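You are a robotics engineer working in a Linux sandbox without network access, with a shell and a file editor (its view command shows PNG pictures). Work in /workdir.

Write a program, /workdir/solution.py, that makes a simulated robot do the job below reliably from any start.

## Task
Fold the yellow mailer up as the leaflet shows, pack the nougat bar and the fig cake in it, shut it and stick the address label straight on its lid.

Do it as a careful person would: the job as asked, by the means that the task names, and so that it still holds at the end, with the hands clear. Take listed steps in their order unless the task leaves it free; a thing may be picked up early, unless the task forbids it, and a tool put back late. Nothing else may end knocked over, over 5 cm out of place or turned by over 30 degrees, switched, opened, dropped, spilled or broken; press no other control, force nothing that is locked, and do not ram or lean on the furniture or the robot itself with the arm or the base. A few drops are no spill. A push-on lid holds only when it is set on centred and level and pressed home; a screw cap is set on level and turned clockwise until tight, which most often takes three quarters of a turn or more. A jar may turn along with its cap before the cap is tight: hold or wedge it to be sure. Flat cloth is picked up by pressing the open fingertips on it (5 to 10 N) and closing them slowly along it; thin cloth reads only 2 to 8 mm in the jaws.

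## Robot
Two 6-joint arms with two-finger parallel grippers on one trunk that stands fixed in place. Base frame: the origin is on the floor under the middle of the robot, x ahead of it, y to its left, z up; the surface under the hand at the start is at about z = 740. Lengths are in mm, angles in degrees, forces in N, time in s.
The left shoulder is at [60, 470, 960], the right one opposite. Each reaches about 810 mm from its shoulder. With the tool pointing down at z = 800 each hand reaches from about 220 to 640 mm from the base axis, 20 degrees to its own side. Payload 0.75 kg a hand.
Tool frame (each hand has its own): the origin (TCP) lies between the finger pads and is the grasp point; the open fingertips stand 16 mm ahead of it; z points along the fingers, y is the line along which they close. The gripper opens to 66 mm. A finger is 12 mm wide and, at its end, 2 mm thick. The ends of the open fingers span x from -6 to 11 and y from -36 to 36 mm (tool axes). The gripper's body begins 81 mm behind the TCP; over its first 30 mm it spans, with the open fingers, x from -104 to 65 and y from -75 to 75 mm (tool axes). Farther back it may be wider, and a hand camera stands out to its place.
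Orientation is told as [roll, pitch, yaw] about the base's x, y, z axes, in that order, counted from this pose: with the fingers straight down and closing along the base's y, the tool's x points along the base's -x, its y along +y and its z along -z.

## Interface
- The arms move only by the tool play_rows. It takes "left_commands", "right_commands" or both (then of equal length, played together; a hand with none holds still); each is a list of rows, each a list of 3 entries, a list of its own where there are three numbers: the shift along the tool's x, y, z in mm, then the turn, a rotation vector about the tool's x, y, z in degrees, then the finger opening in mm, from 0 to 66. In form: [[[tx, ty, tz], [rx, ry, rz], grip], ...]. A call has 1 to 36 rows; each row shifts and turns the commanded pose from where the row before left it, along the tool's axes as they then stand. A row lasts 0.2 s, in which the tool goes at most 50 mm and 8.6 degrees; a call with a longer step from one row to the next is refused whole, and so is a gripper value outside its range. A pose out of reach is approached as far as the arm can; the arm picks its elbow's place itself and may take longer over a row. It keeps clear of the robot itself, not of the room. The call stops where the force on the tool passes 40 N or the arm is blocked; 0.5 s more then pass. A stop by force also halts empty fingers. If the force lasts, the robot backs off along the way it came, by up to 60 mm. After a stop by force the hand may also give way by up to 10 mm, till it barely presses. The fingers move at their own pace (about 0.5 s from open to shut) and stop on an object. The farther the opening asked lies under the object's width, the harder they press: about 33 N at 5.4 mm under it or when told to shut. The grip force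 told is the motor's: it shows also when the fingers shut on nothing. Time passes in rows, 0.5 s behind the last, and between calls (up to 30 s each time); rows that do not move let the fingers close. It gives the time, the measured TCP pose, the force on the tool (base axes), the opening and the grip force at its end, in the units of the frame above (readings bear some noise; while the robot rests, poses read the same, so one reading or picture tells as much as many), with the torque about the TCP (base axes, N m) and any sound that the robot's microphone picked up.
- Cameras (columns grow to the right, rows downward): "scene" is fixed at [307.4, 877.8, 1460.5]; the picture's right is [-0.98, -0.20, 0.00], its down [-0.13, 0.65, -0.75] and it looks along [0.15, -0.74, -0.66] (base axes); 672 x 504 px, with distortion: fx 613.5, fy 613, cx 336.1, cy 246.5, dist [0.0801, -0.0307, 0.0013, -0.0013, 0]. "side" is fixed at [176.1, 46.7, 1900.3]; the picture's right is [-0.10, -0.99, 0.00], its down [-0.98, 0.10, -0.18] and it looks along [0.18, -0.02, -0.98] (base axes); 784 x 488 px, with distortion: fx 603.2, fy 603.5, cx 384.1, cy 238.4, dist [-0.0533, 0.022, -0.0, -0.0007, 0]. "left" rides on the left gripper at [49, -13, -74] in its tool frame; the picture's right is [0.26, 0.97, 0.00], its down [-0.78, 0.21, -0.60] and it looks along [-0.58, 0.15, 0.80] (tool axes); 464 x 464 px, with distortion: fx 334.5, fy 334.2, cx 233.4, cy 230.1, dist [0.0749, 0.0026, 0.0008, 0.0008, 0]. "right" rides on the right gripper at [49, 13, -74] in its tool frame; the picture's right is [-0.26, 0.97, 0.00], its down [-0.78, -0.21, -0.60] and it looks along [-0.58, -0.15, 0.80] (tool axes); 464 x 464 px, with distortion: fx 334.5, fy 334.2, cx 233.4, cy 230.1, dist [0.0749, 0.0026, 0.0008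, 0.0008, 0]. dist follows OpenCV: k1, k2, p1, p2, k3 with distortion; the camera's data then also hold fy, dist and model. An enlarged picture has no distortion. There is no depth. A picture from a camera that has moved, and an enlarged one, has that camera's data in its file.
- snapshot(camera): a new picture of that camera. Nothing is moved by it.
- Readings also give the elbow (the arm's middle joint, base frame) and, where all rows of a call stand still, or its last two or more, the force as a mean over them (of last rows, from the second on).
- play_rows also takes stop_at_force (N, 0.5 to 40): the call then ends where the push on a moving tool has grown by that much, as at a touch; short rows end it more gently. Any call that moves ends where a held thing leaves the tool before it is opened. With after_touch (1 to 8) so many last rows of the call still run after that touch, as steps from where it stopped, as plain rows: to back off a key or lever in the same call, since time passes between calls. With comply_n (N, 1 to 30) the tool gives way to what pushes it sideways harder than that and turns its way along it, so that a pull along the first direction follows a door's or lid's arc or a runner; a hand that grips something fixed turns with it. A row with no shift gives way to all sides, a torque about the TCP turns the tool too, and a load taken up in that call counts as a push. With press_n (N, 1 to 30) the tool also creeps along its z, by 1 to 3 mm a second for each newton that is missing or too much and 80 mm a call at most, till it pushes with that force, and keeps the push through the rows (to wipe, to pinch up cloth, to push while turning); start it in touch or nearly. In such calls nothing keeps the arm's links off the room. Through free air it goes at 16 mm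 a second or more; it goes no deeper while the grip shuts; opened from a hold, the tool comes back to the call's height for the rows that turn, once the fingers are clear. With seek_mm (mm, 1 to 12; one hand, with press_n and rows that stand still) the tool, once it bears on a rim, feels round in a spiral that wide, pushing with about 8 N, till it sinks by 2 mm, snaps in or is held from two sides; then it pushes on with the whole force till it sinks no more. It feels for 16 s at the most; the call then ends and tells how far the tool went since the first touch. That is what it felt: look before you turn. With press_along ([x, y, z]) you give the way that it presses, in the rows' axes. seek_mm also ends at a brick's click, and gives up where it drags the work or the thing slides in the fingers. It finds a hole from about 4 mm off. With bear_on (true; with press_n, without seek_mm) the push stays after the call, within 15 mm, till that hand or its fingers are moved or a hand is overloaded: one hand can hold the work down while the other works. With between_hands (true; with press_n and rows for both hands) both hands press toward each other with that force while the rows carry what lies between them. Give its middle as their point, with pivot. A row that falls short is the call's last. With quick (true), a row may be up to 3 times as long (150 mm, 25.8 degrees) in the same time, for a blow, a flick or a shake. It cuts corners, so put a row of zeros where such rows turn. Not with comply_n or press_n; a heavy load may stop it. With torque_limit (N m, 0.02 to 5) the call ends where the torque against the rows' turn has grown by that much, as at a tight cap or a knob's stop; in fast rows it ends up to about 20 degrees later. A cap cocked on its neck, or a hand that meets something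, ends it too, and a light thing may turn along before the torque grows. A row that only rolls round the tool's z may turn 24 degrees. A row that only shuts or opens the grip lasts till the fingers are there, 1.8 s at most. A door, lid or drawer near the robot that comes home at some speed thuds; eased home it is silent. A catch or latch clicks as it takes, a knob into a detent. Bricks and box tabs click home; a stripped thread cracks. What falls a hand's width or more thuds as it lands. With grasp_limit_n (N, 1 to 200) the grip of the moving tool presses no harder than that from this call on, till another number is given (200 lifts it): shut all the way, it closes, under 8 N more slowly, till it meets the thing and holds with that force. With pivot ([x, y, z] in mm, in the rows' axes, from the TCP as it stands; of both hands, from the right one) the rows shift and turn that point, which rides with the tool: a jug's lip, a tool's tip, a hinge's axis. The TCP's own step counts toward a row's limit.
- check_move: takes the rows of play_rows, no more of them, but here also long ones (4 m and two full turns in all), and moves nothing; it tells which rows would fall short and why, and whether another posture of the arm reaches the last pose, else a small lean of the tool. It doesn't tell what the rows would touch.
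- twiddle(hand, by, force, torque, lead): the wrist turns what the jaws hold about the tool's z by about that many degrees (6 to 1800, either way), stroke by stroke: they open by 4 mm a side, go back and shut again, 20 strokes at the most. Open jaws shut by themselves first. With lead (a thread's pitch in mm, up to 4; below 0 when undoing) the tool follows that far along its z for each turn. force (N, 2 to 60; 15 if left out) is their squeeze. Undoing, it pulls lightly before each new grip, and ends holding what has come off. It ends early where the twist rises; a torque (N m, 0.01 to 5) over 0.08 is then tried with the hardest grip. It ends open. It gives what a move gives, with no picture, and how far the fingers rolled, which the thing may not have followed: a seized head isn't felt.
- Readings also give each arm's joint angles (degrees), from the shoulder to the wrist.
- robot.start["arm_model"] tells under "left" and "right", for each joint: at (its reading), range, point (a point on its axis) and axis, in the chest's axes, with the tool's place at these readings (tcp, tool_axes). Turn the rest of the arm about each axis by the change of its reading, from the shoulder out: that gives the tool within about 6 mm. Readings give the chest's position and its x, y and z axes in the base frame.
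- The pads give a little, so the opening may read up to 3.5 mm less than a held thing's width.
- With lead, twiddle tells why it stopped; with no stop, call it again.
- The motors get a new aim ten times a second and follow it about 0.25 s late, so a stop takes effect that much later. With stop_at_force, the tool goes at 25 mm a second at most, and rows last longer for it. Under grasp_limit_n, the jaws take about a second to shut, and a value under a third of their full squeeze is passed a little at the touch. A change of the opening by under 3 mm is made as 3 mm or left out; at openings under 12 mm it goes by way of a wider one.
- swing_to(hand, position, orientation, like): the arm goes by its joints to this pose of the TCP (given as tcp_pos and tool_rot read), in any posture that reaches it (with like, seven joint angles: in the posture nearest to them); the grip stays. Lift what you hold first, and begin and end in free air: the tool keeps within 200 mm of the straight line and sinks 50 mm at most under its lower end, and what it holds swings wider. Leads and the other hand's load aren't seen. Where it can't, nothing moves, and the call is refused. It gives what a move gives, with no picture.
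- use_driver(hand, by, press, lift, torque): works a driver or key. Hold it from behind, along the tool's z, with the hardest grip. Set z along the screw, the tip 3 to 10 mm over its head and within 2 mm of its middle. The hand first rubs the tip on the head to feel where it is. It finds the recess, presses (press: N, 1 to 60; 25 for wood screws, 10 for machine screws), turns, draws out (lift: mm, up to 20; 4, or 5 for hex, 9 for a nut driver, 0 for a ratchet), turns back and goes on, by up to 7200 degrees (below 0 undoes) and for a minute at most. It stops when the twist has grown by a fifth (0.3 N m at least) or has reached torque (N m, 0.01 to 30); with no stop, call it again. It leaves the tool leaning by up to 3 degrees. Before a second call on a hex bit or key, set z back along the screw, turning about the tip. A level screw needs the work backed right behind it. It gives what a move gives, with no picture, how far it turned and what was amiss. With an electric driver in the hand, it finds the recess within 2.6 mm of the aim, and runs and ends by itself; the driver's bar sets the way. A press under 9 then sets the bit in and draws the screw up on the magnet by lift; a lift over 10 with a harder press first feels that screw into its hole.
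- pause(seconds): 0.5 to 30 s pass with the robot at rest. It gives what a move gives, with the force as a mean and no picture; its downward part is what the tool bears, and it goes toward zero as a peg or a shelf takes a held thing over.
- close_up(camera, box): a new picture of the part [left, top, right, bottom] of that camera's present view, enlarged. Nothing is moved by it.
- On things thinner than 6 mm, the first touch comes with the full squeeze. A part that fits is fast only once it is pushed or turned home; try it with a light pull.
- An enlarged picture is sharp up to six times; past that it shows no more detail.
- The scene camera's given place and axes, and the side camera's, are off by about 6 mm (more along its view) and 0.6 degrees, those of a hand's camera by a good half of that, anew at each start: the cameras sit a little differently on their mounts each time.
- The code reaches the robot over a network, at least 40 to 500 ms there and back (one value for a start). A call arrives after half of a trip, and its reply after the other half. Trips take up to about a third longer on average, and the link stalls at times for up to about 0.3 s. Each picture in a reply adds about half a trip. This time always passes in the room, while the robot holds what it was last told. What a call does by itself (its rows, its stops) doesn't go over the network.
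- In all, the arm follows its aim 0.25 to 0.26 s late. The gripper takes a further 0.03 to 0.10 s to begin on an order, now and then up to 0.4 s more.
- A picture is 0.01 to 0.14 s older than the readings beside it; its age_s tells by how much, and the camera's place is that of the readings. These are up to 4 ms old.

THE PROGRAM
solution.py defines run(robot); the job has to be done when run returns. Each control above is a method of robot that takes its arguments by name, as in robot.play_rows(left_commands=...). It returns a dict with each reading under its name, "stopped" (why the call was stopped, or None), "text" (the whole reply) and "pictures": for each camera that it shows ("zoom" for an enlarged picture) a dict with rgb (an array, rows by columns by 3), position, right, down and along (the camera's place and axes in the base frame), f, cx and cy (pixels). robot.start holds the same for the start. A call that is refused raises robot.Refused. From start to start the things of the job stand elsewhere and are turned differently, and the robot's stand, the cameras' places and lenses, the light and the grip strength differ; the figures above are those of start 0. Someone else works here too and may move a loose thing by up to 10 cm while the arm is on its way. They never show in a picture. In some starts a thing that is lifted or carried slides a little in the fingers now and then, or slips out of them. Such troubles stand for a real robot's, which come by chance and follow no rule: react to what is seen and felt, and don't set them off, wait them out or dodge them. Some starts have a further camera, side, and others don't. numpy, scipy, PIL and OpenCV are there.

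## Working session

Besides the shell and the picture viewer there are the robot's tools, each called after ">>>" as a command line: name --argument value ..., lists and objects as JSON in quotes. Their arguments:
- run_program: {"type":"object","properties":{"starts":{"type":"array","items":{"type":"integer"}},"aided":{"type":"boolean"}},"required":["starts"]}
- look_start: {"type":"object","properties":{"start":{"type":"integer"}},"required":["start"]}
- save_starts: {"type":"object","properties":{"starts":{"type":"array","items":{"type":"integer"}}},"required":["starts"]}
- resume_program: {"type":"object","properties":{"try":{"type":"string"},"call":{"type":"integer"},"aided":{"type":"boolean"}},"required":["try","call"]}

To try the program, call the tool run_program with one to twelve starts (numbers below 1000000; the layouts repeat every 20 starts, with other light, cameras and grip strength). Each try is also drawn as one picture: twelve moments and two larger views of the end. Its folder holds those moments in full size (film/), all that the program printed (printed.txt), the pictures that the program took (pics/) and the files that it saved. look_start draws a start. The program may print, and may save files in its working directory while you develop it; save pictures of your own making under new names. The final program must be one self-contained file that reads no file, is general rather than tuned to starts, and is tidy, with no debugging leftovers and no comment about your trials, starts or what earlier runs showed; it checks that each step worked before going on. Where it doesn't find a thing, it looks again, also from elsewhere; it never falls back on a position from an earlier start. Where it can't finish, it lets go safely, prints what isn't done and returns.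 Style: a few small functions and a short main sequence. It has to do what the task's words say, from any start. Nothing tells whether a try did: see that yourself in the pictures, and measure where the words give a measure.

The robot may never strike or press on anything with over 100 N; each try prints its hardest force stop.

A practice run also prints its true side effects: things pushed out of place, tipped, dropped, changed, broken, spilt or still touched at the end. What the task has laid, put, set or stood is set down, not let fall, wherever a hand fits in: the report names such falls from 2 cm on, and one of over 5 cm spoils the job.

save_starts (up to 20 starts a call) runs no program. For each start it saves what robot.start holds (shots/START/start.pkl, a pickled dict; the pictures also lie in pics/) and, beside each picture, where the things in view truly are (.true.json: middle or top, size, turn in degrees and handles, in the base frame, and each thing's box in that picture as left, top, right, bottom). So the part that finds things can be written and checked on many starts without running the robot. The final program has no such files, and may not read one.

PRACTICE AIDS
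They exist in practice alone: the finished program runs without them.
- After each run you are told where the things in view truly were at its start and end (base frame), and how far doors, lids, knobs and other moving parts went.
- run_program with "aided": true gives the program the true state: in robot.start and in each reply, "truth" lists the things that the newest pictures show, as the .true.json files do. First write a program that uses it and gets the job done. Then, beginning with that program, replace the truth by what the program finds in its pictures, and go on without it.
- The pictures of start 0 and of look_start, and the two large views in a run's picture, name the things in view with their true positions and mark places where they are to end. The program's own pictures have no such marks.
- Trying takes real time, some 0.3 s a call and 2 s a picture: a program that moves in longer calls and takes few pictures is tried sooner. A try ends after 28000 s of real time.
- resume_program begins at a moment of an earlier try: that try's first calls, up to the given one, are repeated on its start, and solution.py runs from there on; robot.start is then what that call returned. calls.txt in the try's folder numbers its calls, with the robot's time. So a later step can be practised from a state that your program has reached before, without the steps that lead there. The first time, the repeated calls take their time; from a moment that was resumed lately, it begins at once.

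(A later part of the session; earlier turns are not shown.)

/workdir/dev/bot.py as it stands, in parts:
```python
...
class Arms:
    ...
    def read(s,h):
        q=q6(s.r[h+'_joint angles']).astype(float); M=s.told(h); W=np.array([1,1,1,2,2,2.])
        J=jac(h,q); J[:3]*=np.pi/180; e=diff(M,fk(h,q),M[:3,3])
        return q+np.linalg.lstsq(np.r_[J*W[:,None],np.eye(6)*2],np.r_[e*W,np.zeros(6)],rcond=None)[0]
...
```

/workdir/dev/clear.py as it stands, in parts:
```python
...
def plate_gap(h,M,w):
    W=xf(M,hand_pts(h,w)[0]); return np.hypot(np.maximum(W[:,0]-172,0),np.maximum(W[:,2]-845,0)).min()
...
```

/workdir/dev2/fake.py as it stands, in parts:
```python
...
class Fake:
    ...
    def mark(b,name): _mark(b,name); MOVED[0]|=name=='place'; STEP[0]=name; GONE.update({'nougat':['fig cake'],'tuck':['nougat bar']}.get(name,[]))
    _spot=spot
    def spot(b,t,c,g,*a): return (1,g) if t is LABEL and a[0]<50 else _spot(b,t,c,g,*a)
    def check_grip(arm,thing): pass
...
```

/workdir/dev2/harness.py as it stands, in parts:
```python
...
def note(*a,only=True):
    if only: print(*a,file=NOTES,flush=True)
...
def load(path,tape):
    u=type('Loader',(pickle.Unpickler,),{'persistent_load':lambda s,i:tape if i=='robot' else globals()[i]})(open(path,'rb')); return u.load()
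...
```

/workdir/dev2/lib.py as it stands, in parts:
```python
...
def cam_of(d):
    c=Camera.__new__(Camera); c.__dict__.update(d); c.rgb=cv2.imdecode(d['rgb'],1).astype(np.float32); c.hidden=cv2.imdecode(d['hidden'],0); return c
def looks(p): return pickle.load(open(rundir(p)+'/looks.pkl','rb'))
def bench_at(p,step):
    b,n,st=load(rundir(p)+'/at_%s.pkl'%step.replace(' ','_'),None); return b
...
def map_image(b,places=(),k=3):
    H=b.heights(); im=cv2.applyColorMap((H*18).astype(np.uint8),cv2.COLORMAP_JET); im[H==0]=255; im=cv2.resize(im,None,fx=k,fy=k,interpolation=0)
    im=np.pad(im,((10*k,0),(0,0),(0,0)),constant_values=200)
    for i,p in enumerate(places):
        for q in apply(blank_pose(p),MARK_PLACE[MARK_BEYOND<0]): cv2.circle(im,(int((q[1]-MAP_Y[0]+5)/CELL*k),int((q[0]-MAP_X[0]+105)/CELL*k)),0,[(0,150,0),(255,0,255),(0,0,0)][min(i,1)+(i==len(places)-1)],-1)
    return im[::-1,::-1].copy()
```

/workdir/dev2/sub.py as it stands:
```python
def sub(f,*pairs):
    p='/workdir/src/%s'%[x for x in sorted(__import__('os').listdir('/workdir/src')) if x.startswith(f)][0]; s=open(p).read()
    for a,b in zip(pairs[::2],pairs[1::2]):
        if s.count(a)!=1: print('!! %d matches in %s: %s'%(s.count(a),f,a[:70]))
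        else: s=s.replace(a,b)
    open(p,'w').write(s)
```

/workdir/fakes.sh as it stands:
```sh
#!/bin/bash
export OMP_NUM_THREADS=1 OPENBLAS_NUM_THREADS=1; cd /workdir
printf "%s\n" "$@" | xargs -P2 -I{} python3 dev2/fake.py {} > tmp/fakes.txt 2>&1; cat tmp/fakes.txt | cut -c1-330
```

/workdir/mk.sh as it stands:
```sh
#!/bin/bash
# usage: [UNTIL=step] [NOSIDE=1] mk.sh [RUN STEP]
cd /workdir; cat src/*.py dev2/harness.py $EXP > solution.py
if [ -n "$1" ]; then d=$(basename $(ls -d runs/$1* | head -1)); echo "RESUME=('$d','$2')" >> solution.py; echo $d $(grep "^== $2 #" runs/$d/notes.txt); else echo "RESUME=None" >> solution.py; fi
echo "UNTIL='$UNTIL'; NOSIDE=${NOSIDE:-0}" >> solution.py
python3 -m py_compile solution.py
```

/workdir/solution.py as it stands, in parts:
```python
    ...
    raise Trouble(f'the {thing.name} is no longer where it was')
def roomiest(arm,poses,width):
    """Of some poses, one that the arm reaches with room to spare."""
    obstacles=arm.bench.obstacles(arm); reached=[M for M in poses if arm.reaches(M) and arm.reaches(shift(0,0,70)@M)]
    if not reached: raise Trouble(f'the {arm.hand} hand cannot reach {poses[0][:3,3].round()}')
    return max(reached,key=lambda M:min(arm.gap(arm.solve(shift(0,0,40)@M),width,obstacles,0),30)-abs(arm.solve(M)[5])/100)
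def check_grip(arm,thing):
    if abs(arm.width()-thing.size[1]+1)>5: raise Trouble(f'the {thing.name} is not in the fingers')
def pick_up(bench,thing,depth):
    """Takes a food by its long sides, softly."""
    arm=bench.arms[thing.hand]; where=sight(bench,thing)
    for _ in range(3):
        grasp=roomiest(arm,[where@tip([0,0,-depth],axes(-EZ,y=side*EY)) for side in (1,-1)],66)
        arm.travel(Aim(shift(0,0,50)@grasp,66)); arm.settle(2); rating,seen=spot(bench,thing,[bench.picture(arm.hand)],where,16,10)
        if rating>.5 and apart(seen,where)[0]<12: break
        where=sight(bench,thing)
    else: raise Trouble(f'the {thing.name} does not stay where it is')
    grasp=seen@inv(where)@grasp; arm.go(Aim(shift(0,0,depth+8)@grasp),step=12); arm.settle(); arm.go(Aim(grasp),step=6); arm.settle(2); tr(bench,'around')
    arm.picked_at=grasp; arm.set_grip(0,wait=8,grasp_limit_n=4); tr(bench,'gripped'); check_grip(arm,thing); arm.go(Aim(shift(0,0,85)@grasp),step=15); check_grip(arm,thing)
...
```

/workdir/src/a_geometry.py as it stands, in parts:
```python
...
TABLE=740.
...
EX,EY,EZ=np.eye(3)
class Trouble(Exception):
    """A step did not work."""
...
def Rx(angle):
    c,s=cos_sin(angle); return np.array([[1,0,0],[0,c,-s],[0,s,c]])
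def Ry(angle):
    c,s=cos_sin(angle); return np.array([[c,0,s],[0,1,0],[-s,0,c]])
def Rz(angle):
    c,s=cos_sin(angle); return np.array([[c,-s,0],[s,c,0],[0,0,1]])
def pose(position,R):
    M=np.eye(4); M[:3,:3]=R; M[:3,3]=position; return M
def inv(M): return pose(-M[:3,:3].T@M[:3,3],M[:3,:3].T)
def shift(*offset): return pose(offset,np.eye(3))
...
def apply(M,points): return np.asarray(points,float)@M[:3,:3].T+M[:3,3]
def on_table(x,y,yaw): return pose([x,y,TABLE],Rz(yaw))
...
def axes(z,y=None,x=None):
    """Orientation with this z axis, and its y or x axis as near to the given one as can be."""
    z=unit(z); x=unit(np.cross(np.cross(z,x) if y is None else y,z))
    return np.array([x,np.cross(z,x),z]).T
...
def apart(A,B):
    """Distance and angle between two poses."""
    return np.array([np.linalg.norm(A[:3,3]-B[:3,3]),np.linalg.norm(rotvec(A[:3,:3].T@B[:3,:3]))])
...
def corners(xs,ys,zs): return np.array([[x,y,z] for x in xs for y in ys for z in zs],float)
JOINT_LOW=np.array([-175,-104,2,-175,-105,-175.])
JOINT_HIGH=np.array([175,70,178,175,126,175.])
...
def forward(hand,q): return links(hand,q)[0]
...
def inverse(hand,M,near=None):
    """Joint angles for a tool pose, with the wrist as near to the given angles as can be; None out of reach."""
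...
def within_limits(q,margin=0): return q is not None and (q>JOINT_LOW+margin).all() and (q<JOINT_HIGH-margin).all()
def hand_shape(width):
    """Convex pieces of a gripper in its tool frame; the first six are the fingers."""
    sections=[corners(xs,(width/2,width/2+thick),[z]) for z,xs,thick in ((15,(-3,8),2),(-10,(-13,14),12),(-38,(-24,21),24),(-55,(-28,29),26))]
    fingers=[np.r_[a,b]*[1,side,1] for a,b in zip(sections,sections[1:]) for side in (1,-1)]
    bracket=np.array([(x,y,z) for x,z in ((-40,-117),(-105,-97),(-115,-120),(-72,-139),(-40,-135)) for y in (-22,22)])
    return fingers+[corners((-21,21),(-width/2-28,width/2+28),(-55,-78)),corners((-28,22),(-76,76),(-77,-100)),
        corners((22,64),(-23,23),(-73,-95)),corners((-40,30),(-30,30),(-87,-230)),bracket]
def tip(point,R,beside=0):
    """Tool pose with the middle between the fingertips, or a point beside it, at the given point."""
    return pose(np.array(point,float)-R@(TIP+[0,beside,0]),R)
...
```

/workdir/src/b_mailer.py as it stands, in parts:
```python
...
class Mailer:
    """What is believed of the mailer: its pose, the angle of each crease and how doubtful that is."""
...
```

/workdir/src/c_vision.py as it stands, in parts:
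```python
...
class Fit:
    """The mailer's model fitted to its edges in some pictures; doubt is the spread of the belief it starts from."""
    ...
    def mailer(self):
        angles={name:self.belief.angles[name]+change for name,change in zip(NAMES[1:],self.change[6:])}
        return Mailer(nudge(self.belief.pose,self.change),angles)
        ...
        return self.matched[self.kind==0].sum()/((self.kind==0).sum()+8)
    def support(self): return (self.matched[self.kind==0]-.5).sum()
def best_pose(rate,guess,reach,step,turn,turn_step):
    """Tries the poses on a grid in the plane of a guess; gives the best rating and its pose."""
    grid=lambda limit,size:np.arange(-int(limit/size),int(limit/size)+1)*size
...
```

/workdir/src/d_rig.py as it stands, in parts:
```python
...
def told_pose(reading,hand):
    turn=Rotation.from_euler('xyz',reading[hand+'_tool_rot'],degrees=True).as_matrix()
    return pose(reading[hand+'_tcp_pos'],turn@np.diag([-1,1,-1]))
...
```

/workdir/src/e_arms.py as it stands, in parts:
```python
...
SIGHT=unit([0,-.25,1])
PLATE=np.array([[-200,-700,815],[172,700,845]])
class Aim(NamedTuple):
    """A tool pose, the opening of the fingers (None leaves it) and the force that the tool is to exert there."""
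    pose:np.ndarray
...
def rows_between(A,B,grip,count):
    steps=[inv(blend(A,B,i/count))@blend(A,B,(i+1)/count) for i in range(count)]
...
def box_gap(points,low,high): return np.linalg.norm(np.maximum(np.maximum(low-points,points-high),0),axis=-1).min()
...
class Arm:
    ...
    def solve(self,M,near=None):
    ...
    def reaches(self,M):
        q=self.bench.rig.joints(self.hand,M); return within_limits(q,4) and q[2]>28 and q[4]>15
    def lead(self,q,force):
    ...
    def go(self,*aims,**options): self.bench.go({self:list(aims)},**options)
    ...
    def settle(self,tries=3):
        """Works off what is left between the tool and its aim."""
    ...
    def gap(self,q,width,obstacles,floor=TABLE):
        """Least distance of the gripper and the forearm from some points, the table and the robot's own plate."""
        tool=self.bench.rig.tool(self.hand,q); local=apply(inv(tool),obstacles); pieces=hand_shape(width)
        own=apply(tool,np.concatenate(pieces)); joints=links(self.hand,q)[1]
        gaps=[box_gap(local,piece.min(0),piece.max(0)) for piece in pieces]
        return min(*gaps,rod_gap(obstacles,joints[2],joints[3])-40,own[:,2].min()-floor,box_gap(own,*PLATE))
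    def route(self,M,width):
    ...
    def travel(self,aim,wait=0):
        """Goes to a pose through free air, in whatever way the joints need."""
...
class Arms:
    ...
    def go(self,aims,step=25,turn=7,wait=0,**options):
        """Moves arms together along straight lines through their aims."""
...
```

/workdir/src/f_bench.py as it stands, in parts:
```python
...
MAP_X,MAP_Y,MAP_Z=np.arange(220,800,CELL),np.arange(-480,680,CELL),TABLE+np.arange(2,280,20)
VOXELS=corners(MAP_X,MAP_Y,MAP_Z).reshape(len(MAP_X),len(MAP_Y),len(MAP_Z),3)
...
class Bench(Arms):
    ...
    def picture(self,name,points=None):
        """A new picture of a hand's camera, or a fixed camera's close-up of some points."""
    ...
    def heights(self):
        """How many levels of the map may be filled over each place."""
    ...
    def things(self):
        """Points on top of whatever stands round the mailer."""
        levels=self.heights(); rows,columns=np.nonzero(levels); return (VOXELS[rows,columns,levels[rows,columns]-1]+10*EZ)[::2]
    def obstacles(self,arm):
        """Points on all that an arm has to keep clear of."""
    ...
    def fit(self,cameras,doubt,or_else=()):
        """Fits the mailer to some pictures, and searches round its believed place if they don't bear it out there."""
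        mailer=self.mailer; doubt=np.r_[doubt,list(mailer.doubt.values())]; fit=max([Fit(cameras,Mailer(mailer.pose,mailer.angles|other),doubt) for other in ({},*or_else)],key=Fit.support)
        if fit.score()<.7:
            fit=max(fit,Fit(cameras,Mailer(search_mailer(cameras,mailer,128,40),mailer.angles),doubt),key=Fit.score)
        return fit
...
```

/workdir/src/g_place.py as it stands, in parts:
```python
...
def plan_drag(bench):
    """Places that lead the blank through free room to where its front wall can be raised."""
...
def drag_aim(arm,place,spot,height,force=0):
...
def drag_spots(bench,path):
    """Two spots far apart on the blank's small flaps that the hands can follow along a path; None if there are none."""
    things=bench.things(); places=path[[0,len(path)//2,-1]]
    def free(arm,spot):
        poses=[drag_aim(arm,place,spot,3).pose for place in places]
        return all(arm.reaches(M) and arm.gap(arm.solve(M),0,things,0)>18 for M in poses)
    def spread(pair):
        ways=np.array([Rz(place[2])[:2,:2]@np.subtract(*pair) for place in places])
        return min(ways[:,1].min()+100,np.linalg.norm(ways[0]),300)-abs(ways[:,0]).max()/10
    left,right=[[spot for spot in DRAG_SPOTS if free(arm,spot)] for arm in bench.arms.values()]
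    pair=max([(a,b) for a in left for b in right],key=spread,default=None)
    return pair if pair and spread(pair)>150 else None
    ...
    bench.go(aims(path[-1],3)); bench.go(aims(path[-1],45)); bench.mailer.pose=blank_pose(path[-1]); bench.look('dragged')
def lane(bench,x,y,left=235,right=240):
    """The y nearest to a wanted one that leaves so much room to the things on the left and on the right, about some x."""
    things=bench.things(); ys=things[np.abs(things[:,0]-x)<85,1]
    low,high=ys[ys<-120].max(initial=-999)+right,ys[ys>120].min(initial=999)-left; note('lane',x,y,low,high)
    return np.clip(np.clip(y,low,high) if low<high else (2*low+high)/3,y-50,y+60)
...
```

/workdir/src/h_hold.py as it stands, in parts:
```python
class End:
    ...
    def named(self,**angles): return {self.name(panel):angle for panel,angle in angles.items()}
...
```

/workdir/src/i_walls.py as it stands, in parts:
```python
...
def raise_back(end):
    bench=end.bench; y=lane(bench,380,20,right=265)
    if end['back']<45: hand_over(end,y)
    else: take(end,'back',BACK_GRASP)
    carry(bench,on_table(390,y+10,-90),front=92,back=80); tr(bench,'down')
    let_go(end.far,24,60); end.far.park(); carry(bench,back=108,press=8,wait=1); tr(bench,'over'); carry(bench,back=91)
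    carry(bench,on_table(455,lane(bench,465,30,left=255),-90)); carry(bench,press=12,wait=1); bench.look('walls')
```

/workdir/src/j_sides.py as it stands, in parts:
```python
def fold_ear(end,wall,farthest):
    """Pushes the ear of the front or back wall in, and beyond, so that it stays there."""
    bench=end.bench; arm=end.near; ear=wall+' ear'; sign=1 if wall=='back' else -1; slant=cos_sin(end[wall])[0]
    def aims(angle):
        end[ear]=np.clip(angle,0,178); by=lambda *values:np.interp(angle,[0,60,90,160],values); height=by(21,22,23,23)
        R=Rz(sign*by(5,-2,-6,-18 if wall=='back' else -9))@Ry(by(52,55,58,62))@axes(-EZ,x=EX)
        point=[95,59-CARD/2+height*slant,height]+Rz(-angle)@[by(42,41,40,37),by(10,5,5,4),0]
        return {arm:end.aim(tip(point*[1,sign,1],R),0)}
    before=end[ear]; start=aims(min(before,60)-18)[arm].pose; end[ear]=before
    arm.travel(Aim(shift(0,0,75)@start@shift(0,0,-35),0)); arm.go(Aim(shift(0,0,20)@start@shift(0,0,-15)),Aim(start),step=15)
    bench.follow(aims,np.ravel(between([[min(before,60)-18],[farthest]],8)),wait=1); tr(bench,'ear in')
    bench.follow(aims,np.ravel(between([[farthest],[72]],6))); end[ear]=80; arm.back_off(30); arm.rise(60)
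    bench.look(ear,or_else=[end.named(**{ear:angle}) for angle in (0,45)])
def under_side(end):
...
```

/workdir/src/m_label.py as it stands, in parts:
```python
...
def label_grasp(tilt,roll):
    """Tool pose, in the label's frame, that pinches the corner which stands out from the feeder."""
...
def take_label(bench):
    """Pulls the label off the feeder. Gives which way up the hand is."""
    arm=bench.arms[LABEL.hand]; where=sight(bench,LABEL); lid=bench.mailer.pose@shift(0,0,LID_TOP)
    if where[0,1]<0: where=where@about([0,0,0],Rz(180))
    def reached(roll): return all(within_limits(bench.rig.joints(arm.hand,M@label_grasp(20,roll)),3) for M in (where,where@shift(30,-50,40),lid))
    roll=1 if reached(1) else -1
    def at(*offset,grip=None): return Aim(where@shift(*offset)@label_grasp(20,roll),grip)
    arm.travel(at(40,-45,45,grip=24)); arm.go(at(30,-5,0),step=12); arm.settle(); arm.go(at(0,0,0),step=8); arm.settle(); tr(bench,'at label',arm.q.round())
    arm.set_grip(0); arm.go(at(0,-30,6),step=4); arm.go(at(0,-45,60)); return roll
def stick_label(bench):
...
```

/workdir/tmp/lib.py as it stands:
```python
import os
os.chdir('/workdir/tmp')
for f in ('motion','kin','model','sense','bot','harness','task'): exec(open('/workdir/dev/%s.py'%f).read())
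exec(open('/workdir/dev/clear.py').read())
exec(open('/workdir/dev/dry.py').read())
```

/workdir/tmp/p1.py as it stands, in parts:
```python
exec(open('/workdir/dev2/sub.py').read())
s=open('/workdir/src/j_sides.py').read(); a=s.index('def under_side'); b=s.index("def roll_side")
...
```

```bash
cd /workdir; cat tmp/fakes.txt | cut -c1-250; grep -n "right ears" -A14 tmp/fake/9/notes.txt | cut -c1-170 | head -30; for s in 15 2 17; do grep "== place" -A7 tmp/fake/$s/notes.txt | cut -c1-150; done
```

```text
15 END end place right-feeder -0#42; left hold right-feeder 9#190; label right-feeder 4#443
right ears: the right front ear does not stay folded
right ears: the right front ear does not stay folded
right ears: the right front ear does not stay folded
right ears: the right front ear does not stay folded
9 END right ears back mailer-fig cake 6#114; left ears left-fig cake 9#129; left side left-fig cake 8#149
8 END end back right-feeder -2#89; left ears left-nougat bar 8#118; left side left-nougat bar 9#128; left side mailer-feeder 11#169; left top mailer-feeder 10#184; left hold mailer-feeder 10#187; left hold right-feeder 8#192; label right-feeder 5#440
right ears: the right front ear does not stay folded
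1 END end place left-leaflet 1#71; place right-feeder 11#72; front mailer-leaflet 9#89; back mailer-fig cake 10#131; left ears left-fig cake 9#146; left ears mailer-nougat bar 12#154; left ears left-nougat bar 7#156; left side mailer-nougat bar 9#164
2 END end place right-feeder -0#85; left ears left-nougat bar 10#168; left side left-nougat bar 8#178; label right-feeder 5#500
17 END end place right-feeder -12#45; nougat left-plate 1#377; label right-plate 0#449; label right-feeder 3#447
16 END end label right-plate 0#433; label right-feeder 4#435
4 END end crease mailer-feeder 11#87; left ears left-nougat bar 10#129; left side left-nougat bar 7#139; right side right-plate 10#256; label right-plate 0#467; label right-feeder 4#466
112:== right ears #225 t 293.1 wall 52 pic 1 rows 1 cpu 51
113- . ear in #228  L e[0 0 0] w8.0 g6 R e[0 0 0] w2.0 g6 
114-look front ear #234 scsiri 0.89 [381 102   0 -90]  front=89 back=87
115- . ear in #237  L e[0 0 0] w8.0 g6 R e[0 0 0] w2.0 g6 
116-look front ear #243 scsiri 0.89 [378 103   0 -91]  front=88 back=86
117- . ear in #246  L e[0 0 0] w8.0 g6 R e[0 0 0] w2.0 g6 
118-look front ear #253 scsileri 0.90 [376 104   0 -91]  front=87 back=85
119-TROUBLE the right front ear does not stay folded #253 
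120-look again #263 scsileri 0.90 [381 102   0 -90]  front=87 back=84 feR=-4
121- . ear in #266  L e[0 0 0] w8.0 g6 R e[0 0 0] w2.0 g6 
122-look front ear #273 scsileri 0.90 [379 103   0 -90]  front=86 back=83
123- . ear in #276  L e[0 0 0] w8.0 g6 R e[0 0 0] w2.0 g6 
124-look front ear #283 scsileri 0.90 [376 104   0 -91]  front=85 back=82 tuck=4
125- . ear in #286  L e[0 0 0] w8.0 g6 R e[0 0 0] w2.0 g6 
126-look front ear #293 scsileri 0.90 [374 105   0 -91]  front=85 back=81 tuck=4
== place #36 t 64.9 wall 13 pic 0 rows 0 cpu 13
plan [376.  95. -89.] [ 445.   10. -110.] 9
spots ((-190, 0), (128, 0)) [ 445.   10. -110.]
 . dragged #43  L e[0 0 0] w2.0 g6 R e[0 0 0] w2.0 g6 
look dragged #48 scsiri 0.96 [ 396   29    0 -110]  
plan [ 442.6   11.6 -110. ] [ 442.6   11.6 -110. ] 1
== front #48 t 86.4 wall 15 pic 0 rows 0 cpu 15
plan [ 442.6   11.6 -110. ] [ 442.6   11.6 -110. ] 1
== place #42 t 75.2 wall 15 pic 0 rows 0 cpu 16
plan [447.5  14.6  91. ] [445.  10. 260.] 18
spots ((190, 0), (-120, 85)) [415.  30. 140.]
 . dragged #49  L e[0 0 0] w2.0 g6 R e[0 0 0] w2.0 g6 
look dragged #54 scsile 0.96 [447  71   0 140]  
plan [414.5  32.4 140.1] [445.  10. 260.] 13
spots ((120, -85), (108, 183)) [415.  30. 190.]
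 . dragged #61  L e[0 0 0] w2.0 g6 R e[0 0 0] w2.0 g6 
== place #40 t 72.5 wall 15 pic 0 rows 0 cpu 15
plan [368.4  22.9 -79.9] [ 445.   10. -110.] 9
spots ((-190, 0), (120, -85)) [ 445.   10. -110.]
   route right 19 margin 2 [145.   1.]
 . dragged #47  L e[0 0 0] w2.0 g6 R e[0 0 0] w2.0 g6 
look dragged #52 scsiri 0.95 [ 394   31    0 -110]  
plan [ 441.4   14.3 -109.8] [ 441.4   14.3 -109.8] 1
== front #52 t 93.6 wall 17 pic 0 rows 0 cpu 17
```

```bash
cd /workdir && cat > tmp/r2.py <<'E'
exec(open('/workdir/dev2/lib.py').read())
for s,L in ((17,(292,-278,-91)),(15,(383,-261,-93))):
    b,n,st=load('/workdir/tmp/fake/%d/at_place.pkl'%s,None); path=plan_drag(b); spots=drag_spots(b,path); th=b.things(); arm=b.arms['right']
    F=on_table(*L)@shift(0,57,0); print(s,spots,F[:2,3]); r=th[th[:,1]<-150]; print(r.min(0),r.max(0))
    for p in path:
        M=drag_aim(arm,p,spots[1],3).pose; q=arm.solve(M); P=apply(inv(F)@M,np.concatenate(hand_shape(0)))
        print(p,M[:3,3].round(),round(arm.gap(q,0,th,0)),round(box_gap(P,[-60,-59,0],[60,59,75])))
E
python3 tmp/r2.py
```

```text
17 ((-190, 0), (120, -85)) [ 349. -279.]
[ 290. -380.  752.] [ 430. -220.  852.]
[368.4  22.9 -79.9] [ 265. -124.  754.] 22 0
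[375.  20. -90.] [ 248. -105.  754.] 37 8
[ 385.   20. -100.] [239. -80. 754.] 35 33
[ 395.   20. -100.] [249. -80. 754.] 45 33
[ 405.   20. -100.] [259. -80. 754.] 48 33
[ 415.   20. -100.] [269. -80. 754.] 45 33
[ 425.   20. -100.] [279. -80. 755.] 42 33
[ 435.   20. -100.] [288. -80. 755.] 39 33
[ 445.   10. -110.] [284. -62. 755.] 57 52
15 ((-190, 0), (128, 0)) [ 439.9 -264. ]
[ 390. -440.  752.] [ 530. -210.  852.]
[376.  95. -89.] [333. -39. 756.] 83 58
[ 375.   80. -100.] [310. -42. 755.] 89 60
[ 385.   70. -110.] [301. -38. 755.] 87 68
[ 395.   60. -110.] [310. -48. 755.] 84 55
[ 405.   50. -110.] [320. -58. 756.] 72 43
[ 415.   40. -110.] [329. -68. 756.] 61 30
[ 425.   30. -110.] [339. -78. 756.] 51 19
[ 435.   20. -110.] [348. -88. 756.] 42 9
[ 445.   10. -110.] [358. -98. 756.] 33 5
```

```bash
cd /workdir && cat > tmp/r3.py <<'E'
exec(open('/workdir/dev2/lib.py').read())
tot=np.zeros((3,2))
def sup(f): return (f.matched*np.array([1,.55,.27])[f.kind]-np.array([.5,.2,.07])[f.kind]).sum()
for run in ('068','070','073','074'):
  for l in looks(run):
    if 'block' in l: continue
    tag=l['tag']; side='left' if l['belief'][1]['left top']<80 and run=='068' else 'right'
    if tag.endswith('ear'): alts=[{f'{side} {tag}':a} for a in (0,45)]
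    elif tag=='half': alts=[{f'{side} {k}':0 for k in ('outer','top','inner')}]
    elif tag=='pushed': alts=[{'front':0}]
    elif tag=='wing': alts=[{'right wing':20},{'left wing':20}]
    elif tag=='shut': alts=[{'lid':60,'tuck':70},{'lid':30,'tuck':70}]
    elif tag=='rolled': alts=[{'right outer':60,'right top':55,'right inner':45}]
    else: continue
    cams=[cam_of(d) for d in l['cams']]; o=[]
    for a in [{}]+alts:
        f=Fit(cams,Mailer(l['belief'][0],l['belief'][1]|a),l['doubt']); m=f.mailer()
        o.append('%.1f/%.1f %s'%(f.support(),sup(f),[round(m.angles[k]) for k in (a or alts[0])]))
        if not a:
            for k in range(3): tot[k]+=f.matched[f.kind==k].sum(),(f.kind==k).sum()
    print(run,l['call'],tag,' | '.join(o))
print(tot[:,0]/tot[:,1]*100,tot[:,1])
E
python3 tmp/r3.py
```

```text
068 102 pushed 153.0/157.8 [73] | 103.5/109.2 [0]
068 152 front ear 159.5/165.0 [78] | 148.0/149.5 [-1] | 161.5/167.4 [72]
068 162 back ear 165.5/168.8 [74] | 128.5/130.7 [-1] | 152.5/150.0 [45]
068 174 half 40.0/38.1 [62, 8, 8] | 128.5/129.1 [0, 2, 1]
068 206 rolled -24.0/-25.1 [0, 0, 0] | -58.0/-63.4 [60, 55, 45]
070 171 half 107.5/100.3 [0, 0, 0] | 109.5/102.9 [0, 0, 0]
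070 217 rolled 152.0/183.8 [0, 0, 0] | 92.0/110.8 [60, 55, 45]
070 251 front ear 202.5/226.4 [86] | 191.0/208.5 [-3] | 197.0/212.0 [45]
070 260 back ear 191.5/218.3 [85] | 177.5/200.0 [18] | 187.0/207.1 [41]
070 268 half 200.5/223.4 [54, 8, 9] | 123.0/140.2 [0, 0, 0]
070 294 rolled 155.5/168.9 [91, 90, 90] | 126.5/136.4 [62, 58, 48]
070 315 wing 191.0/201.8 [94] | 208.5/219.6 [24] | 158.5/168.2 [20]
070 342 wing 139.0/156.6 [95] | 141.5/159.5 [19] | 172.5/193.1 [19]
070 420 shut -217.0/-220.7 [90, 90] | -193.0/-196.4 [54, 70] | -201.0/-203.4 [27, 70]
073 328 wing 176.5/186.6 [94] | 130.5/138.9 [22] | 135.5/146.1 [20]
073 369 wing 180.0/208.5 [94] | 172.5/201.0 [20] | 134.5/155.3 [24]
074 507 shut 462.0/477.4 [84, 87] | 458.5/473.5 [84, 87] | 269.0/279.5 [45, 69]
[76.7 68.2 32.8] [9122.  979. 1575.]
```

```bash
cd /workdir && cat > tmp/e.py <<'E'
exec(open('/workdir/dev2/sub.py').read())
sub('f','''        """Points on top of whatever stands round the mailer."""
        levels=self.heights(); rows,columns=np.nonzero(levels); return (VOXELS[rows,columns,levels[rows,columns]-1]+10*EZ)[::2]''',
'''        """Points on the surface of whatever stands round the mailer."""
        filled=np.arange(len(MAP_Z))<self.heights()[...,None]; surface=filled&~ndimage.binary_erosion(filled,border_value=1)
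        return VOXELS[surface&(np.indices(filled.shape).sum(0)%2==0)]+10*EZ''',
"fit=max([Fit(cameras,Mailer(mailer.pose,mailer.angles|other),doubt) for other in ({},*or_else)],key=Fit.support)",
"fits=[Fit(cameras,Mailer(mailer.pose,mailer.angles|other),doubt) for other in ({},*or_else)]\n        fit=max(fits,key=lambda fit:fit.support()+3*(fit is fits[0]))")
sub('c',"    def support(self): return (self.matched[self.kind==0]-.5).sum()",'''    def support(self):
        """How much the marks speak for this fit; edges before more card show less often, and so count less."""
        return (self.matched*np.array([1,.6,.27])[self.kind]-np.array([.5,.25,.07])[self.kind]).sum()''')
sub('j',"or_else=[end.named(**{ear:angle}) for angle in (0,45)]","or_else=[end.named(**{ear:0})]")
sub('g',"places=path[[0,len(path)//2,-1]]","places=[*path[::2],path[-1]]")
E
python3 tmp/e.py; ./mk.sh;  cat > tmp/r2.py <<'E'
exec(open('/workdir/dev2/lib.py').read())
for run in ('074',):
    b=bench_at(run,'cake'); print(len(b.things()),len(b.obstacles(b.arms['left'])))
    cv2.imwrite('/workdir/tmp/a.png',map_image(b))
E
python3 tmp/r2.py; ./fakes.sh 15 9 1 8 2 17
```

```text
665 1777
15 END end left hold right-feeder 9#200; label right-feeder 4#454
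9 END end back mailer-fig cake 6#114; left ears left-fig cake 9#129; left side left-fig cake 8#149; right side right-plate 9#277; label right-feeder 3#487
8 END end back right-feeder -2#89; left ears left-nougat bar 8#118; left side left-nougat bar 9#128; left side mailer-feeder 11#169; left top mailer-feeder 10#184; left hold mailer-feeder 10#187; left hold right-feeder 8#192; label right-feeder 5#440
1 END end front mailer-leaflet 9#90; back mailer-fig cake 1#132; left ears left-fig cake 8#147; left ears mailer-nougat bar 11#155; left ears left-nougat bar 7#157; left side mailer-nougat bar 8#165; left side left-nougat bar 1#167; label right-feeder 5#485
17 END end nougat left-plate 1#376; label right-plate 0#448; label right-feeder 3#446
2 END end left ears left-nougat bar 11#159; left side left-nougat bar 8#169; label right-feeder 5#479
```

```bash
cd /workdir && cat > tmp/r4.py <<'E'
exec(open('/workdir/dev2/lib.py').read())
def things_of(s):
    T={}
    for f in sorted(glob.glob(f'/workdir/shots/{s}/pics/*.true.json')):
        for t in json.load(open(f))['things']: T[t['name']]=t
    return T
lid=on_table(400,90,-90)@shift(0,0,61)
def info(Ms,hand='right',w=24):
    qs=[inverse(hand,M) for M in Ms]
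    if any(q is None for q in qs): return '   none   '
    m=min(np.minimum(q-JOINT_LOW,JOINT_HIGH-q).min() for q in qs); g=min(box_gap(apply(M,np.concatenate(hand_shape(w))),*PLATE) for M in Ms)
    return 'j%4.0f g%3.0f'%(m,min(g,99))
print('lid',[info([lid@label_grasp(20,r)]) for r in (1,-1)])
for s in range(20):
    T=things_of(s); t=T['address label']; W=pose([*t['centre'][:2],815.5],Rz(t['yaw']))
    o=[info([W@shift(*d)@label_grasp(20,r) for d in ((0,0,0),(30,-5,0),(0,-30,6))]) for r in (1,-1)]
    for n,top in (('nougat bar',757),('fig cake',758)):
        t=T[n]; F=pose([*t['centre'][:2],top],Rz(t['yaw']))
        o+=['|']+[info([F@shift(0,0,h)@tip([0,0,-8],axes(-EZ,y=side*EY)) for h in (0,25)],'left',66) for side in (1,-1)]
    print('%2d'%s,W[:2,3],*o)
E
python3 tmp/r4.py; grep "== back" -A8 tmp/fake/8/notes.txt | cut -c1-150
```

```text
lid ['j  22 g 99', 'j  22 g 72']
 0 [ 391. -365.] j  16 g 26 j  16 g  0 | j  25 g 99 j  25 g 99 | j  43 g 99 j  43 g 99
 1 [ 394. -289.] j  29 g 60 j  28 g 10 | j  28 g 99 j  27 g 99 | j  45 g 99 j  45 g 99
 2 [ 421. -281.] j  30 g 64 j  29 g 28 | j  -4 g 99 j  42 g 99 | j  31 g 99 j  31 g 99
 3 [ 465. -336.] j  23 g 99 j  24 g 99 | j  41 g 99 j  41 g 99 | j  22 g  5 j  23 g  1
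 4 [ 246. -306.] j  28 g  0 j  27 g  0 | j  33 g 99 j  32 g 99 | j  29 g 16 j  30 g 15
 5 [ 510. -318.] j  35 g 99 j  35 g 99 | j  15 g 99 j  38 g 99 | j  40 g 62 j  33 g 23
 6 [ 347. -287.] j  36 g 79 j  37 g 25 | j  26 g 99 j  49 g 99 | j  11 g 30 j  39 g 49
 7 [ 396. -347.] j  32 g 99 j  32 g 71 | j  38 g 99 j  37 g 99 | j  38 g 71 j  -1 g 31
 8 [ 485. -268.] j  28 g 99 j  29 g 99 | j   0 g 99 j  34 g 99 | j  47 g 99 j  12 g 99
 9 [ 391. -366.] j  26 g 99 j  26 g 99 | j  30 g 15 j  31 g 30 | j  38 g 99 j  32 g 99
10 [ 468. -319.] j  15 g 99 j  16 g 99 | j  36 g 99 j   4 g 99 | j   8 g 99 j  36 g 99
11 [ 477. -396.] j  17 g 99 j  17 g 99 | j  34 g 99 j  34 g 99 | j  -3 g 24 j  40 g 55
12 [ 429. -290.] j  31 g 99 j  31 g 99 | j  43 g 99 j  43 g 99 | j  32 g 40 j  31 g 34
13 [ 344. -318.] j  35 g 57 j  34 g  2 | j  49 g 99 j  49 g 99 | j  44 g 99 j  44 g 99
14 [ 466. -327.] j  14 g 99 j  14 g 99 | j  26 g 99 j  26 g 99 | j  46 g 99 j  45 g 99
15 [ 383. -261.] j  34 g 78 j  33 g 18 | j  29 g 99 j  29 g 99 | j  30 g 99 j  30 g 99
16 [ 303. -289.] j  14 g  0 j  13 g  0 | j   1 g 99 j  29 g 99 | j  39 g 52 j  39 g 56
17 [ 292. -278.] j  18 g  0 j  17 g  0 | j  21 g  0 j   2 g 15 | j  21 g 86 j  48 g 99
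18 [ 331. -349.] j  36 g 65 j  36 g 12 | j  37 g 99 j  37 g 99 | j  29 g  0 j  30 g  0
19 [ 293. -313.] j  28 g 13 j  27 g  0 | j  48 g 99 j  22 g 74 | j  42 g 99 j  42 g 99
== back #84 t 135.1 wall 21 pic 0 rows 1 cpu 21
lane 380 20 -734.0 75.0
 . tipped #88  L e[0 0 0] w2.0 g6 
   route right 26 margin 1 [145.   0.]
 . around #90  L e[0 0 0] w2.0 g6 R e[0 0 0] w60.0 g6 
 . pinched back #92  L e[0 0 0] w2.0 g6 R e[0 0 0] w2.0 g6 
 . half #93  L e[0 0 0] w2.0 g6 R e[0 0 0] w2.0 g6 
 . down #94  L e[0 0 0] w2.0 g6 R e[0 0 0] w2.0 g6 
 . over #99  R e[0 0 0] w2.0 g6 
```

```bash
cd /workdir && mkdir -p exp && cat > exp/probe.py <<'E'
def run(robot):
    out=open('probe.txt','w'); M0=told_pose(robot.start,'left')
    def probe(tag,Ms,w=66):
        rows=[]; A=M0
        for B in Ms: rows+=rows_between(A,B,w,1); A=B
        r=robot.check_move(left_commands=rows); print(tag,r['text'][:700],file=out,flush=True)
    for name,R in (('close-x',axes(-EZ,y=-EX)),('close-x2',axes(-EZ,y=EX)),('close-y',axes(-EZ,y=EY))):
        for z in (750,790):
            probe('%s z%d x=300,290..'%(name,z),[pose([330,300,900],R)]+[pose([x,300,z],R) for x in range(300,150,-10)])
E
EXP=exp/probe.py ./mk.sh
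```

```text
(no output)
```

>>> run_program --starts '[18]' --aided true

```text
start 18: the program ran to its end; ended at 1 s after 6 calls; force stops 0; side effects: none; picture: runs/076_start18/film.png
truly, at the start (base frame, mm): yellow mailer middle [332.0, 57.0, 741.0], turned -64.0 degrees; nougat bar middle [465.0, 350.0, 748.0], turned 77.0 degrees; yellow mailer inside top [335.0, 59.0, 743.0], turned -64.0 degrees; fig cake middle [233.0, 334.0, 749.0], turned 106.0 degrees; address label middle [331.0, -349.0, 816.0], turned -76.0 degrees; yellow mailer right outer wall middle [388.0, -58.0, 741.0], turned to -0.0 degrees (shut 90.0, open 0.0); yellow mailer right front ear middle [306.0, -90.0, 741.0], turned to -0.0 degrees (shut 90.0, open 0.0); yellow mailer right wall top middle [402.0, -87.0, 741.0], turned to 0.0 degrees (shut 90.0, open 0.0); yellow mailer right inner wall middle [417.0, -116.0, 741.0], turned to 0.0 degrees (shut 90.0, open 0.0); yellow mailer right back ear middle [463.0, -13.0, 741.0], turned to 0.0 degrees (shut 90.0, open 0.0); yellow mailer front wall middle [252.0, 19.0, 741.0], turned to 0.0 degrees (shut 90.0, open 0.0); yellow mailer back wall middle [411.0, 96.0, 741.0], turned to -0.0 degrees (shut 90.0, open 0.0); yellow mailer right lid wing middle [538.0, 37.0, 741.0], turned to 0.0 degrees (shut 90.0, open 0.0); yellow mailer left back ear middle [357.0, 205.0, 741.0], turned to 0.0 degrees (shut 90.0, open 0.0); yellow mailer lid middle [489.0, 135.0, 741.0], turned to -0.0 degrees (shut 90.0, open 0.0); yellow mailer left front ear middle [200.0, 128.0, 741.0], turned to -0.0 degrees (shut 90.0, open 0.0)
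truly, at the end (base frame, mm): yellow mailer middle [332.0, 57.0, 741.0], turned -64.0 degrees; nougat bar middle [465.0, 350.0, 748.0], turned 77.0 degrees; yellow mailer inside top [335.0, 59.0, 743.0], turned -64.0 degrees; fig cake middle [233.0, 334.0, 749.0], turned 106.0 degrees; address label middle [331.0, -349.0, 816.0], turned -76.0 degrees; yellow mailer right outer wall middle [388.0, -58.0, 741.0], turned to -0.0 degrees (shut 90.0, open 0.0); yellow mailer right front ear middle [306.0, -90.0, 741.0], turned to -0.0 degrees (shut 90.0, open 0.0); yellow mailer right wall top middle [402.0, -87.0, 741.0], turned to 0.0 degrees (shut 90.0, open 0.0); yellow mailer right inner wall middle [417.0, -116.0, 741.0], turned to 0.0 degrees (shut 90.0, open 0.0); yellow mailer right back ear middle [463.0, -13.0, 741.0], turned to 0.0 degrees (shut 90.0, open 0.0); yellow mailer front wall middle [252.0, 19.0, 741.0], turned to 0.0 degrees (shut 90.0, open 0.0); yellow mailer back wall middle [411.0, 96.0, 741.0], turned to -0.0 degrees (shut 90.0, open 0.0); yellow mailer right lid wing middle [538.0, 37.0, 741.0], turned to 0.0 degrees (shut 90.0, open 0.0); yellow mailer left back ear middle [357.0, 205.0, 741.0], turned to 0.0 degrees (shut 90.0, open 0.0); yellow mailer lid middle [489.0, 135.0, 741.0], turned to -0.0 degrees (shut 90.0, open 0.0); yellow mailer left front ear middle [200.0, 128.0, 741.0], turned to -0.0 degrees (shut 90.0, open 0.0)
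truly, parts that move: yellow mailer right outer wall turns from 90 (shut) to 0 (open) degrees: -0 at the start, -0 to -0 on the way, -0 at the end; yellow mailer right front ear turns from 90 (shut) to 0 (open) degrees: -0 at the start, -0 to -0 on the way, -0 at the end; yellow mailer right wall top turns from 90 (shut) to 0 (open) degrees: 0 at the start, 0 to 0 on the way, 0 at the end; yellow mailer right inner wall turns from 90 (shut) to 0 (open) degrees: 0 at the start, 0 to 0 on the way, 0 at the end; yellow mailer right back ear turns from 90 (shut) to 0 (open) degrees: 0 at the start, 0 to 0 on the way, 0 at the end; yellow mailer front wall turns from 90 (shut) to 0 (open) degrees: 0 at the start, 0 to 0 on the way, 0 at the end; yellow mailer back wall turns from 90 (shut) to 0 (open) degrees: -0 at the start, -0 to -0 on the way, -0 at the end; yellow mailer right lid wing turns from 90 (shut) to 0 (open) degrees: 0 at the start, 0 to 0 on the way, 0 at the end
```

```bash
cd /workdir && cat runs/076*/probe.txt | cut -c1-600
```

```text
close-x z750 x=300,290.. left hand would fall short: row 8, 9, 10, 11, 12, 13, 14, 15, 16 (row 8: the arm would meet the robot's body; short by 10.0 mm and 0.0 degrees; no clear posture reaches the last pose from here)
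close-x z790 x=300,290.. left hand would fall short: row 10, 11, 12, 13, 14, 15, 16 (row 10: the arm would meet the robot's body; short by 12.0 mm and 0.0 degrees; no clear posture reaches the last pose from here)
close-x2 z750 x=300,290.. left hand would fall short: row 8, 9, 10, 11, 12, 13, 14, 15, 16 (row 8: the arm would meet the robot's body; short by 10.0 mm and 0.0 degrees; no clear posture reaches the last pose from here)
close-x2 z790 x=300,290.. left hand would fall short: row 10, 11, 12, 13, 14, 15, 16 (row 10: the arm would meet the robot's body; short by 12.0 mm and 0.0 degrees; no clear posture reaches the last pose from here)
close-y z750 x=300,290.. left hand would fall short: row 9, 10, 11, 12, 13, 14, 15, 16 (row 9: the arm would meet the robot's body; short by 9.0 mm and 0.0 degrees; no clear posture reaches the last pose from here)
close-y z790 x=300,290.. left hand would fall short: row 13, 14, 15, 16 (row 13: the arm would meet the robot's body; short by 8.0 mm and 0.0 degrees; no clear posture reaches the last pose from here)
```

```bash
cd /workdir && cat > tmp/r4.py <<'E'
exec(open('/workdir/dev2/lib.py').read())
def things_of(s):
    T={}
    for f in sorted(glob.glob(f'/workdir/shots/{s}/pics/*.true.json')):
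        for t in json.load(open(f))['things']: T[t['name']]=t
    return T
def pts(w): return np.concatenate([(p[:,None]*t+p[None]*(1-t)).reshape(-1,3) for p in hand_shape(w) for t in (.25,.5)])
P=pts(20)
def info(W,G):
    Ms=[W@shift(*d)@G for d in ((0,0,0),(30*np.sign(G[0,3]),-5,0),(0,-30,6))]
    qs=[inverse('right',M) for M in Ms]
    if any(q is None for q in qs): return '    none    '
    m=min(np.minimum(q-JOINT_LOW,JOINT_HIGH-q).min() for q in qs); g=min(box_gap(apply(M,P),*PLATE) for M in Ms)
    return 'j%3.0f p%3.0f f%2.0f'%(m,min(g,99),box_gap(apply(G,P),[-60,-2,-75],[60,116,-.5]))
for s in (4,16,17,19,0):
    t=things_of(s)['address label']; W=pose([*t['centre'][:2],815.5],Rz(t['yaw'])); print(s,t['centre'],t['yaw'])
    for tilt in (20,30,40):
        print(' ',tilt,' | '.join(info(W,tip([c*28,-17,0],Rz(c*h)@Rx(-tilt)@axes(EY,y=r*EZ))) for c,h in ((1,80),(1,90),(-1,80)) for r in (1,-1)))
E
python3 tmp/r4.py
```

```text
4 [246.0, -306.0, 816.0] -70.0
  20 j 28 p  0 f 4 | j 27 p  0 f 8 | j 34 p 11 f 0 | j 33 p  0 f 3 | j 30 p  0 f 8 | j 30 p  0 f 4
  30 j 25 p  0 f 5 | j 24 p  7 f 9 | j 30 p 11 f 0 | j 30 p  8 f 4 | j 37 p  0 f 9 | j 36 p  0 f 5
  40 j 23 p 15 f 6 | j 22 p 21 f 9 | j 28 p 18 f 1 | j 27 p 25 f 4 | j 43 p  0 f 9 | j 43 p  0 f 6
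16 [303.0, -289.0, 816.0] -100.0
  20 j 14 p  0 f 4 | j 13 p  0 f 8 | j 20 p  0 f 0 | j 20 p  0 f 3 | j 13 p  0 f 8 | j 13 p 28 f 4
  30 j 12 p  0 f 5 | j 12 p  5 f 9 | j 19 p  4 f 0 | j 18 p  7 f 4 | j 22 p 13 f 9 | j 22 p 28 f 5
  40 j 13 p 15 f 6 | j 12 p  4 f 9 | j 18 p 16 f 1 | j 17 p 25 f 4 | j 30 p 28 f 9 | j 29 p 32 f 6
17 [292.0, -278.0, 816.0] -91.0
  20 j 18 p  0 f 4 | j 17 p  0 f 8 | j 25 p  9 f 0 | j 24 p  0 f 3 | j 17 p  0 f 8 | j 17 p  0 f 4
  30 j 16 p  0 f 5 | j 16 p  7 f 9 | j 23 p 10 f 0 | j 22 p  7 f 4 | j 25 p  7 f 9 | j 25 p  0 f 5
  40 j 16 p 15 f 6 | j 15 p 17 f 9 | j 22 p 18 f 1 | j 21 p 25 f 4 | j 32 p 22 f 9 | j 31 p 15 f 6
19 [293.0, -313.0, 816.0] -82.0
  20 j 28 p 13 f 4 | j 27 p  0 f 8 | j 34 p 29 f 0 | j 33 p  0 f 3 | j 26 p  0 f 8 | j 26 p  0 f 4
  30 j 25 p 14 f 5 | j 24 p  7 f 9 | j 31 p 30 f 0 | j 30 p 13 f 4 | j 32 p  1 f 9 | j 32 p  0 f 5
  40 j 24 p 21 f 6 | j 23 p 25 f 9 | j 29 p 33 f 1 | j 28 p 29 f 4 | j 39 p  0 f 9 | j 38 p 10 f 6
0 [391.0, -365.0, 816.0] -125.0
  20 j 16 p 14 f 4 | j 16 p  0 f 8 | j 22 p 27 f 0 | j 21 p  0 f 3 | j  2 p 99 f 8 | j  2 p 99 f 4
  30 j 16 p 44 f 5 | j 15 p 14 f 9 | j 21 p 54 f 0 | j 20 p 15 f 4 | j 12 p 99 f 9 | j 12 p 99 f 5
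  40 j 18 p 54 f 6 | j 17 p 33 f 9 | j 22 p 64 f 1 | j 22 p 34 f 4 | j 21 p 99 f 9 | j 21 p 99 f 6
```

```bash
cd /workdir && cat > tmp/e.py <<'E'
exec(open('/workdir/dev2/sub.py').read())
sub('e',"PLATE=np.array([[-200,-700,815],[172,700,845]])\n","PLATE=np.array([[-200,-700,815],[172,700,845]])\nHAND_POINTS=np.unique(np.concatenate([(piece[:,None]*t+piece*(1-t)).reshape(-1,3) for piece in hand_shape(50) for t in (.25,.5)]).round(),axis=0)\n",
"return within_limits(q,4) and q[2]>28 and q[4]>15","return within_limits(q,4) and q[2]>28 and q[4]>15 and self.plate_gap(q)>8\n    def plate_gap(self,q): return box_gap(apply(forward(self.hand,q),HAND_POINTS),*PLATE)",
"box_gap(own,*PLATE))","self.plate_gap(q))")
sub('g',"np.abs(things[:,0]-x)<85","np.abs(things[:,0]-x)<reach","def lane(bench,x,y,left=235,right=240):","def lane(bench,x,y,left=235,right=240,reach=85):")
sub('i',"lane(bench,380,20,right=265)","lane(bench,410,20,right=265,reach=120)")
sub('m','''    def reached(roll): return all(within_limits(bench.rig.joints(arm.hand,M@label_grasp(20,roll)),3) for M in (where,where@shift(30,-50,40),lid))
    roll=1 if reached(1) else -1
    def at(*offset,grip=None): return Aim(where@shift(*offset)@label_grasp(20,roll),grip)
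''','''    def room(way):
        joints=[bench.rig.joints(arm.hand,M@label_grasp(*way)) for M in (where@shift(30,-5,0),where@shift(0,-30,6),lid)]
        return min(14,*[arm.plate_gap(q) if within_limits(q,3) else -1 for q in joints])
    tilt,roll=max([(tilt,roll) for tilt in (20,28,36,44) for roll in (1,-1)],key=room); note('label way',tilt,roll,room((tilt,roll)))
    def at(*offset,grip=None): return Aim(where@shift(*offset)@label_grasp(tilt,roll),grip)
''',"at(40,-45,45,grip=24)","at(40,-25,45,grip=24)","arm.go(at(0,-45,60))","arm.go(at(0,-35,60))")
sub('l','''def roomiest(arm,poses,width):
    """Of some poses, one that the arm reaches with room to spare."""
    obstacles=arm.bench.obstacles(arm); reached=[M for M in poses if arm.reaches(M) and arm.reaches(shift(0,0,70)@M)]
    if not reached: raise Trouble(f'the {arm.hand} hand cannot reach {poses[0][:3,3].round()}')
    return max(reached,key=lambda M:min(arm.gap(arm.solve(shift(0,0,40)@M),width,obstacles,0),30)-abs(arm.solve(M)[5])/100)
''','''def roomiest(arm,poses,width):
    """Of some poses, one that the arm reaches with room to spare; None if it reaches none."""
    obstacles=arm.bench.obstacles(arm); reached=[M for M in poses if arm.reaches(M) and arm.reaches(shift(0,0,70)@M)]
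    return max(reached,key=lambda M:min(arm.gap(arm.solve(shift(0,0,40)@M),width,obstacles,0),30)-abs(arm.solve(M)[5])/100,default=None)
def rake(arm,thing,where):
    """Draws a food that lies too near the robot out on to the table, with the fingertips behind it."""
    if where[0,3]>320: raise Trouble(f'the {thing.name} is out of reach')
    behind=apply(where,corners(*np.outer(thing.size[:2],(-.5,.5)),[0]))[:,0].min()-12; R=Ry(32)@axes(-EZ,y=EY)
    def at(x,height): return Aim(tip([x,where[1,3],TABLE+height],R),40)
    arm.travel(at(behind+15,70)); arm.go(at(behind,35),step=12); arm.settle(); arm.go(at(behind,8),at(behind+55,8),at(behind+45,12),at(behind+50,70),step=8)
''',"""        arm.travel(Aim(shift(0,0,50)@grasp,66)); arm.settle(2); rating,seen=spot(bench,thing,[bench.picture(arm.hand)],where,16,10)
        if rating>.5 and apart(seen,where)[0]<12: break
""","""        if grasp is None: rake(arm,thing,where)
        else:
            arm.travel(Aim(shift(0,0,50)@grasp,66)); arm.settle(2); rating,seen=spot(bench,thing,[bench.picture(arm.hand)],where,16,10)
            if rating>.5 and apart(seen,where)[0]<12: break
""")
s=open('/workdir/dev2/fake.py').read()
s=s.replace("    _spot=spot\n","""    _rake=rake
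    def rake(arm,t,w): _rake(arm,t,w); B=robot.blocks[t.name]; robot.blocks[t.name]=(shift(42,0,0)@B[0],*B[1:]); print('raked',t.name)
    _spot=spot\n""")
open('/workdir/dev2/fake.py','w').write(s)
E
python3 tmp/e.py; ./mk.sh;  ./fakes.sh 8 18 3 4 16 17; grep -h "label way" tmp/fake/{8,18,3,4,16,17}/notes.txt
```

```text
8 END end left ears left-nougat bar 8#118; left side left-nougat bar 9#128; left side mailer-feeder 11#169; left top mailer-feeder 10#184; left hold mailer-feeder 10#187; left hold right-feeder 8#192; label right-feeder 5#440
raked fig cake
18 END end left ears left-nougat bar 8#116; left side left-nougat bar 2#126; cake left-plate 10#347; label right-feeder 3#449
4 END end place right-feeder 5#43; crease mailer-feeder 11#87; left ears left-nougat bar 10#129; left side left-nougat bar 7#139; label right-feeder 9#456
raked fig cake
3 END end cake left-plate 7#375; label right-feeder 4#477
16 END end label right-feeder 6#435
raked nougat bar
17 END end nougat left-plate 0#375; label right-feeder 7#457
label way 20 1 14
label way 20 1 14
label way 20 1 14
label way 36 -1 14
label way 44 1 14
label way 36 -1 14
```

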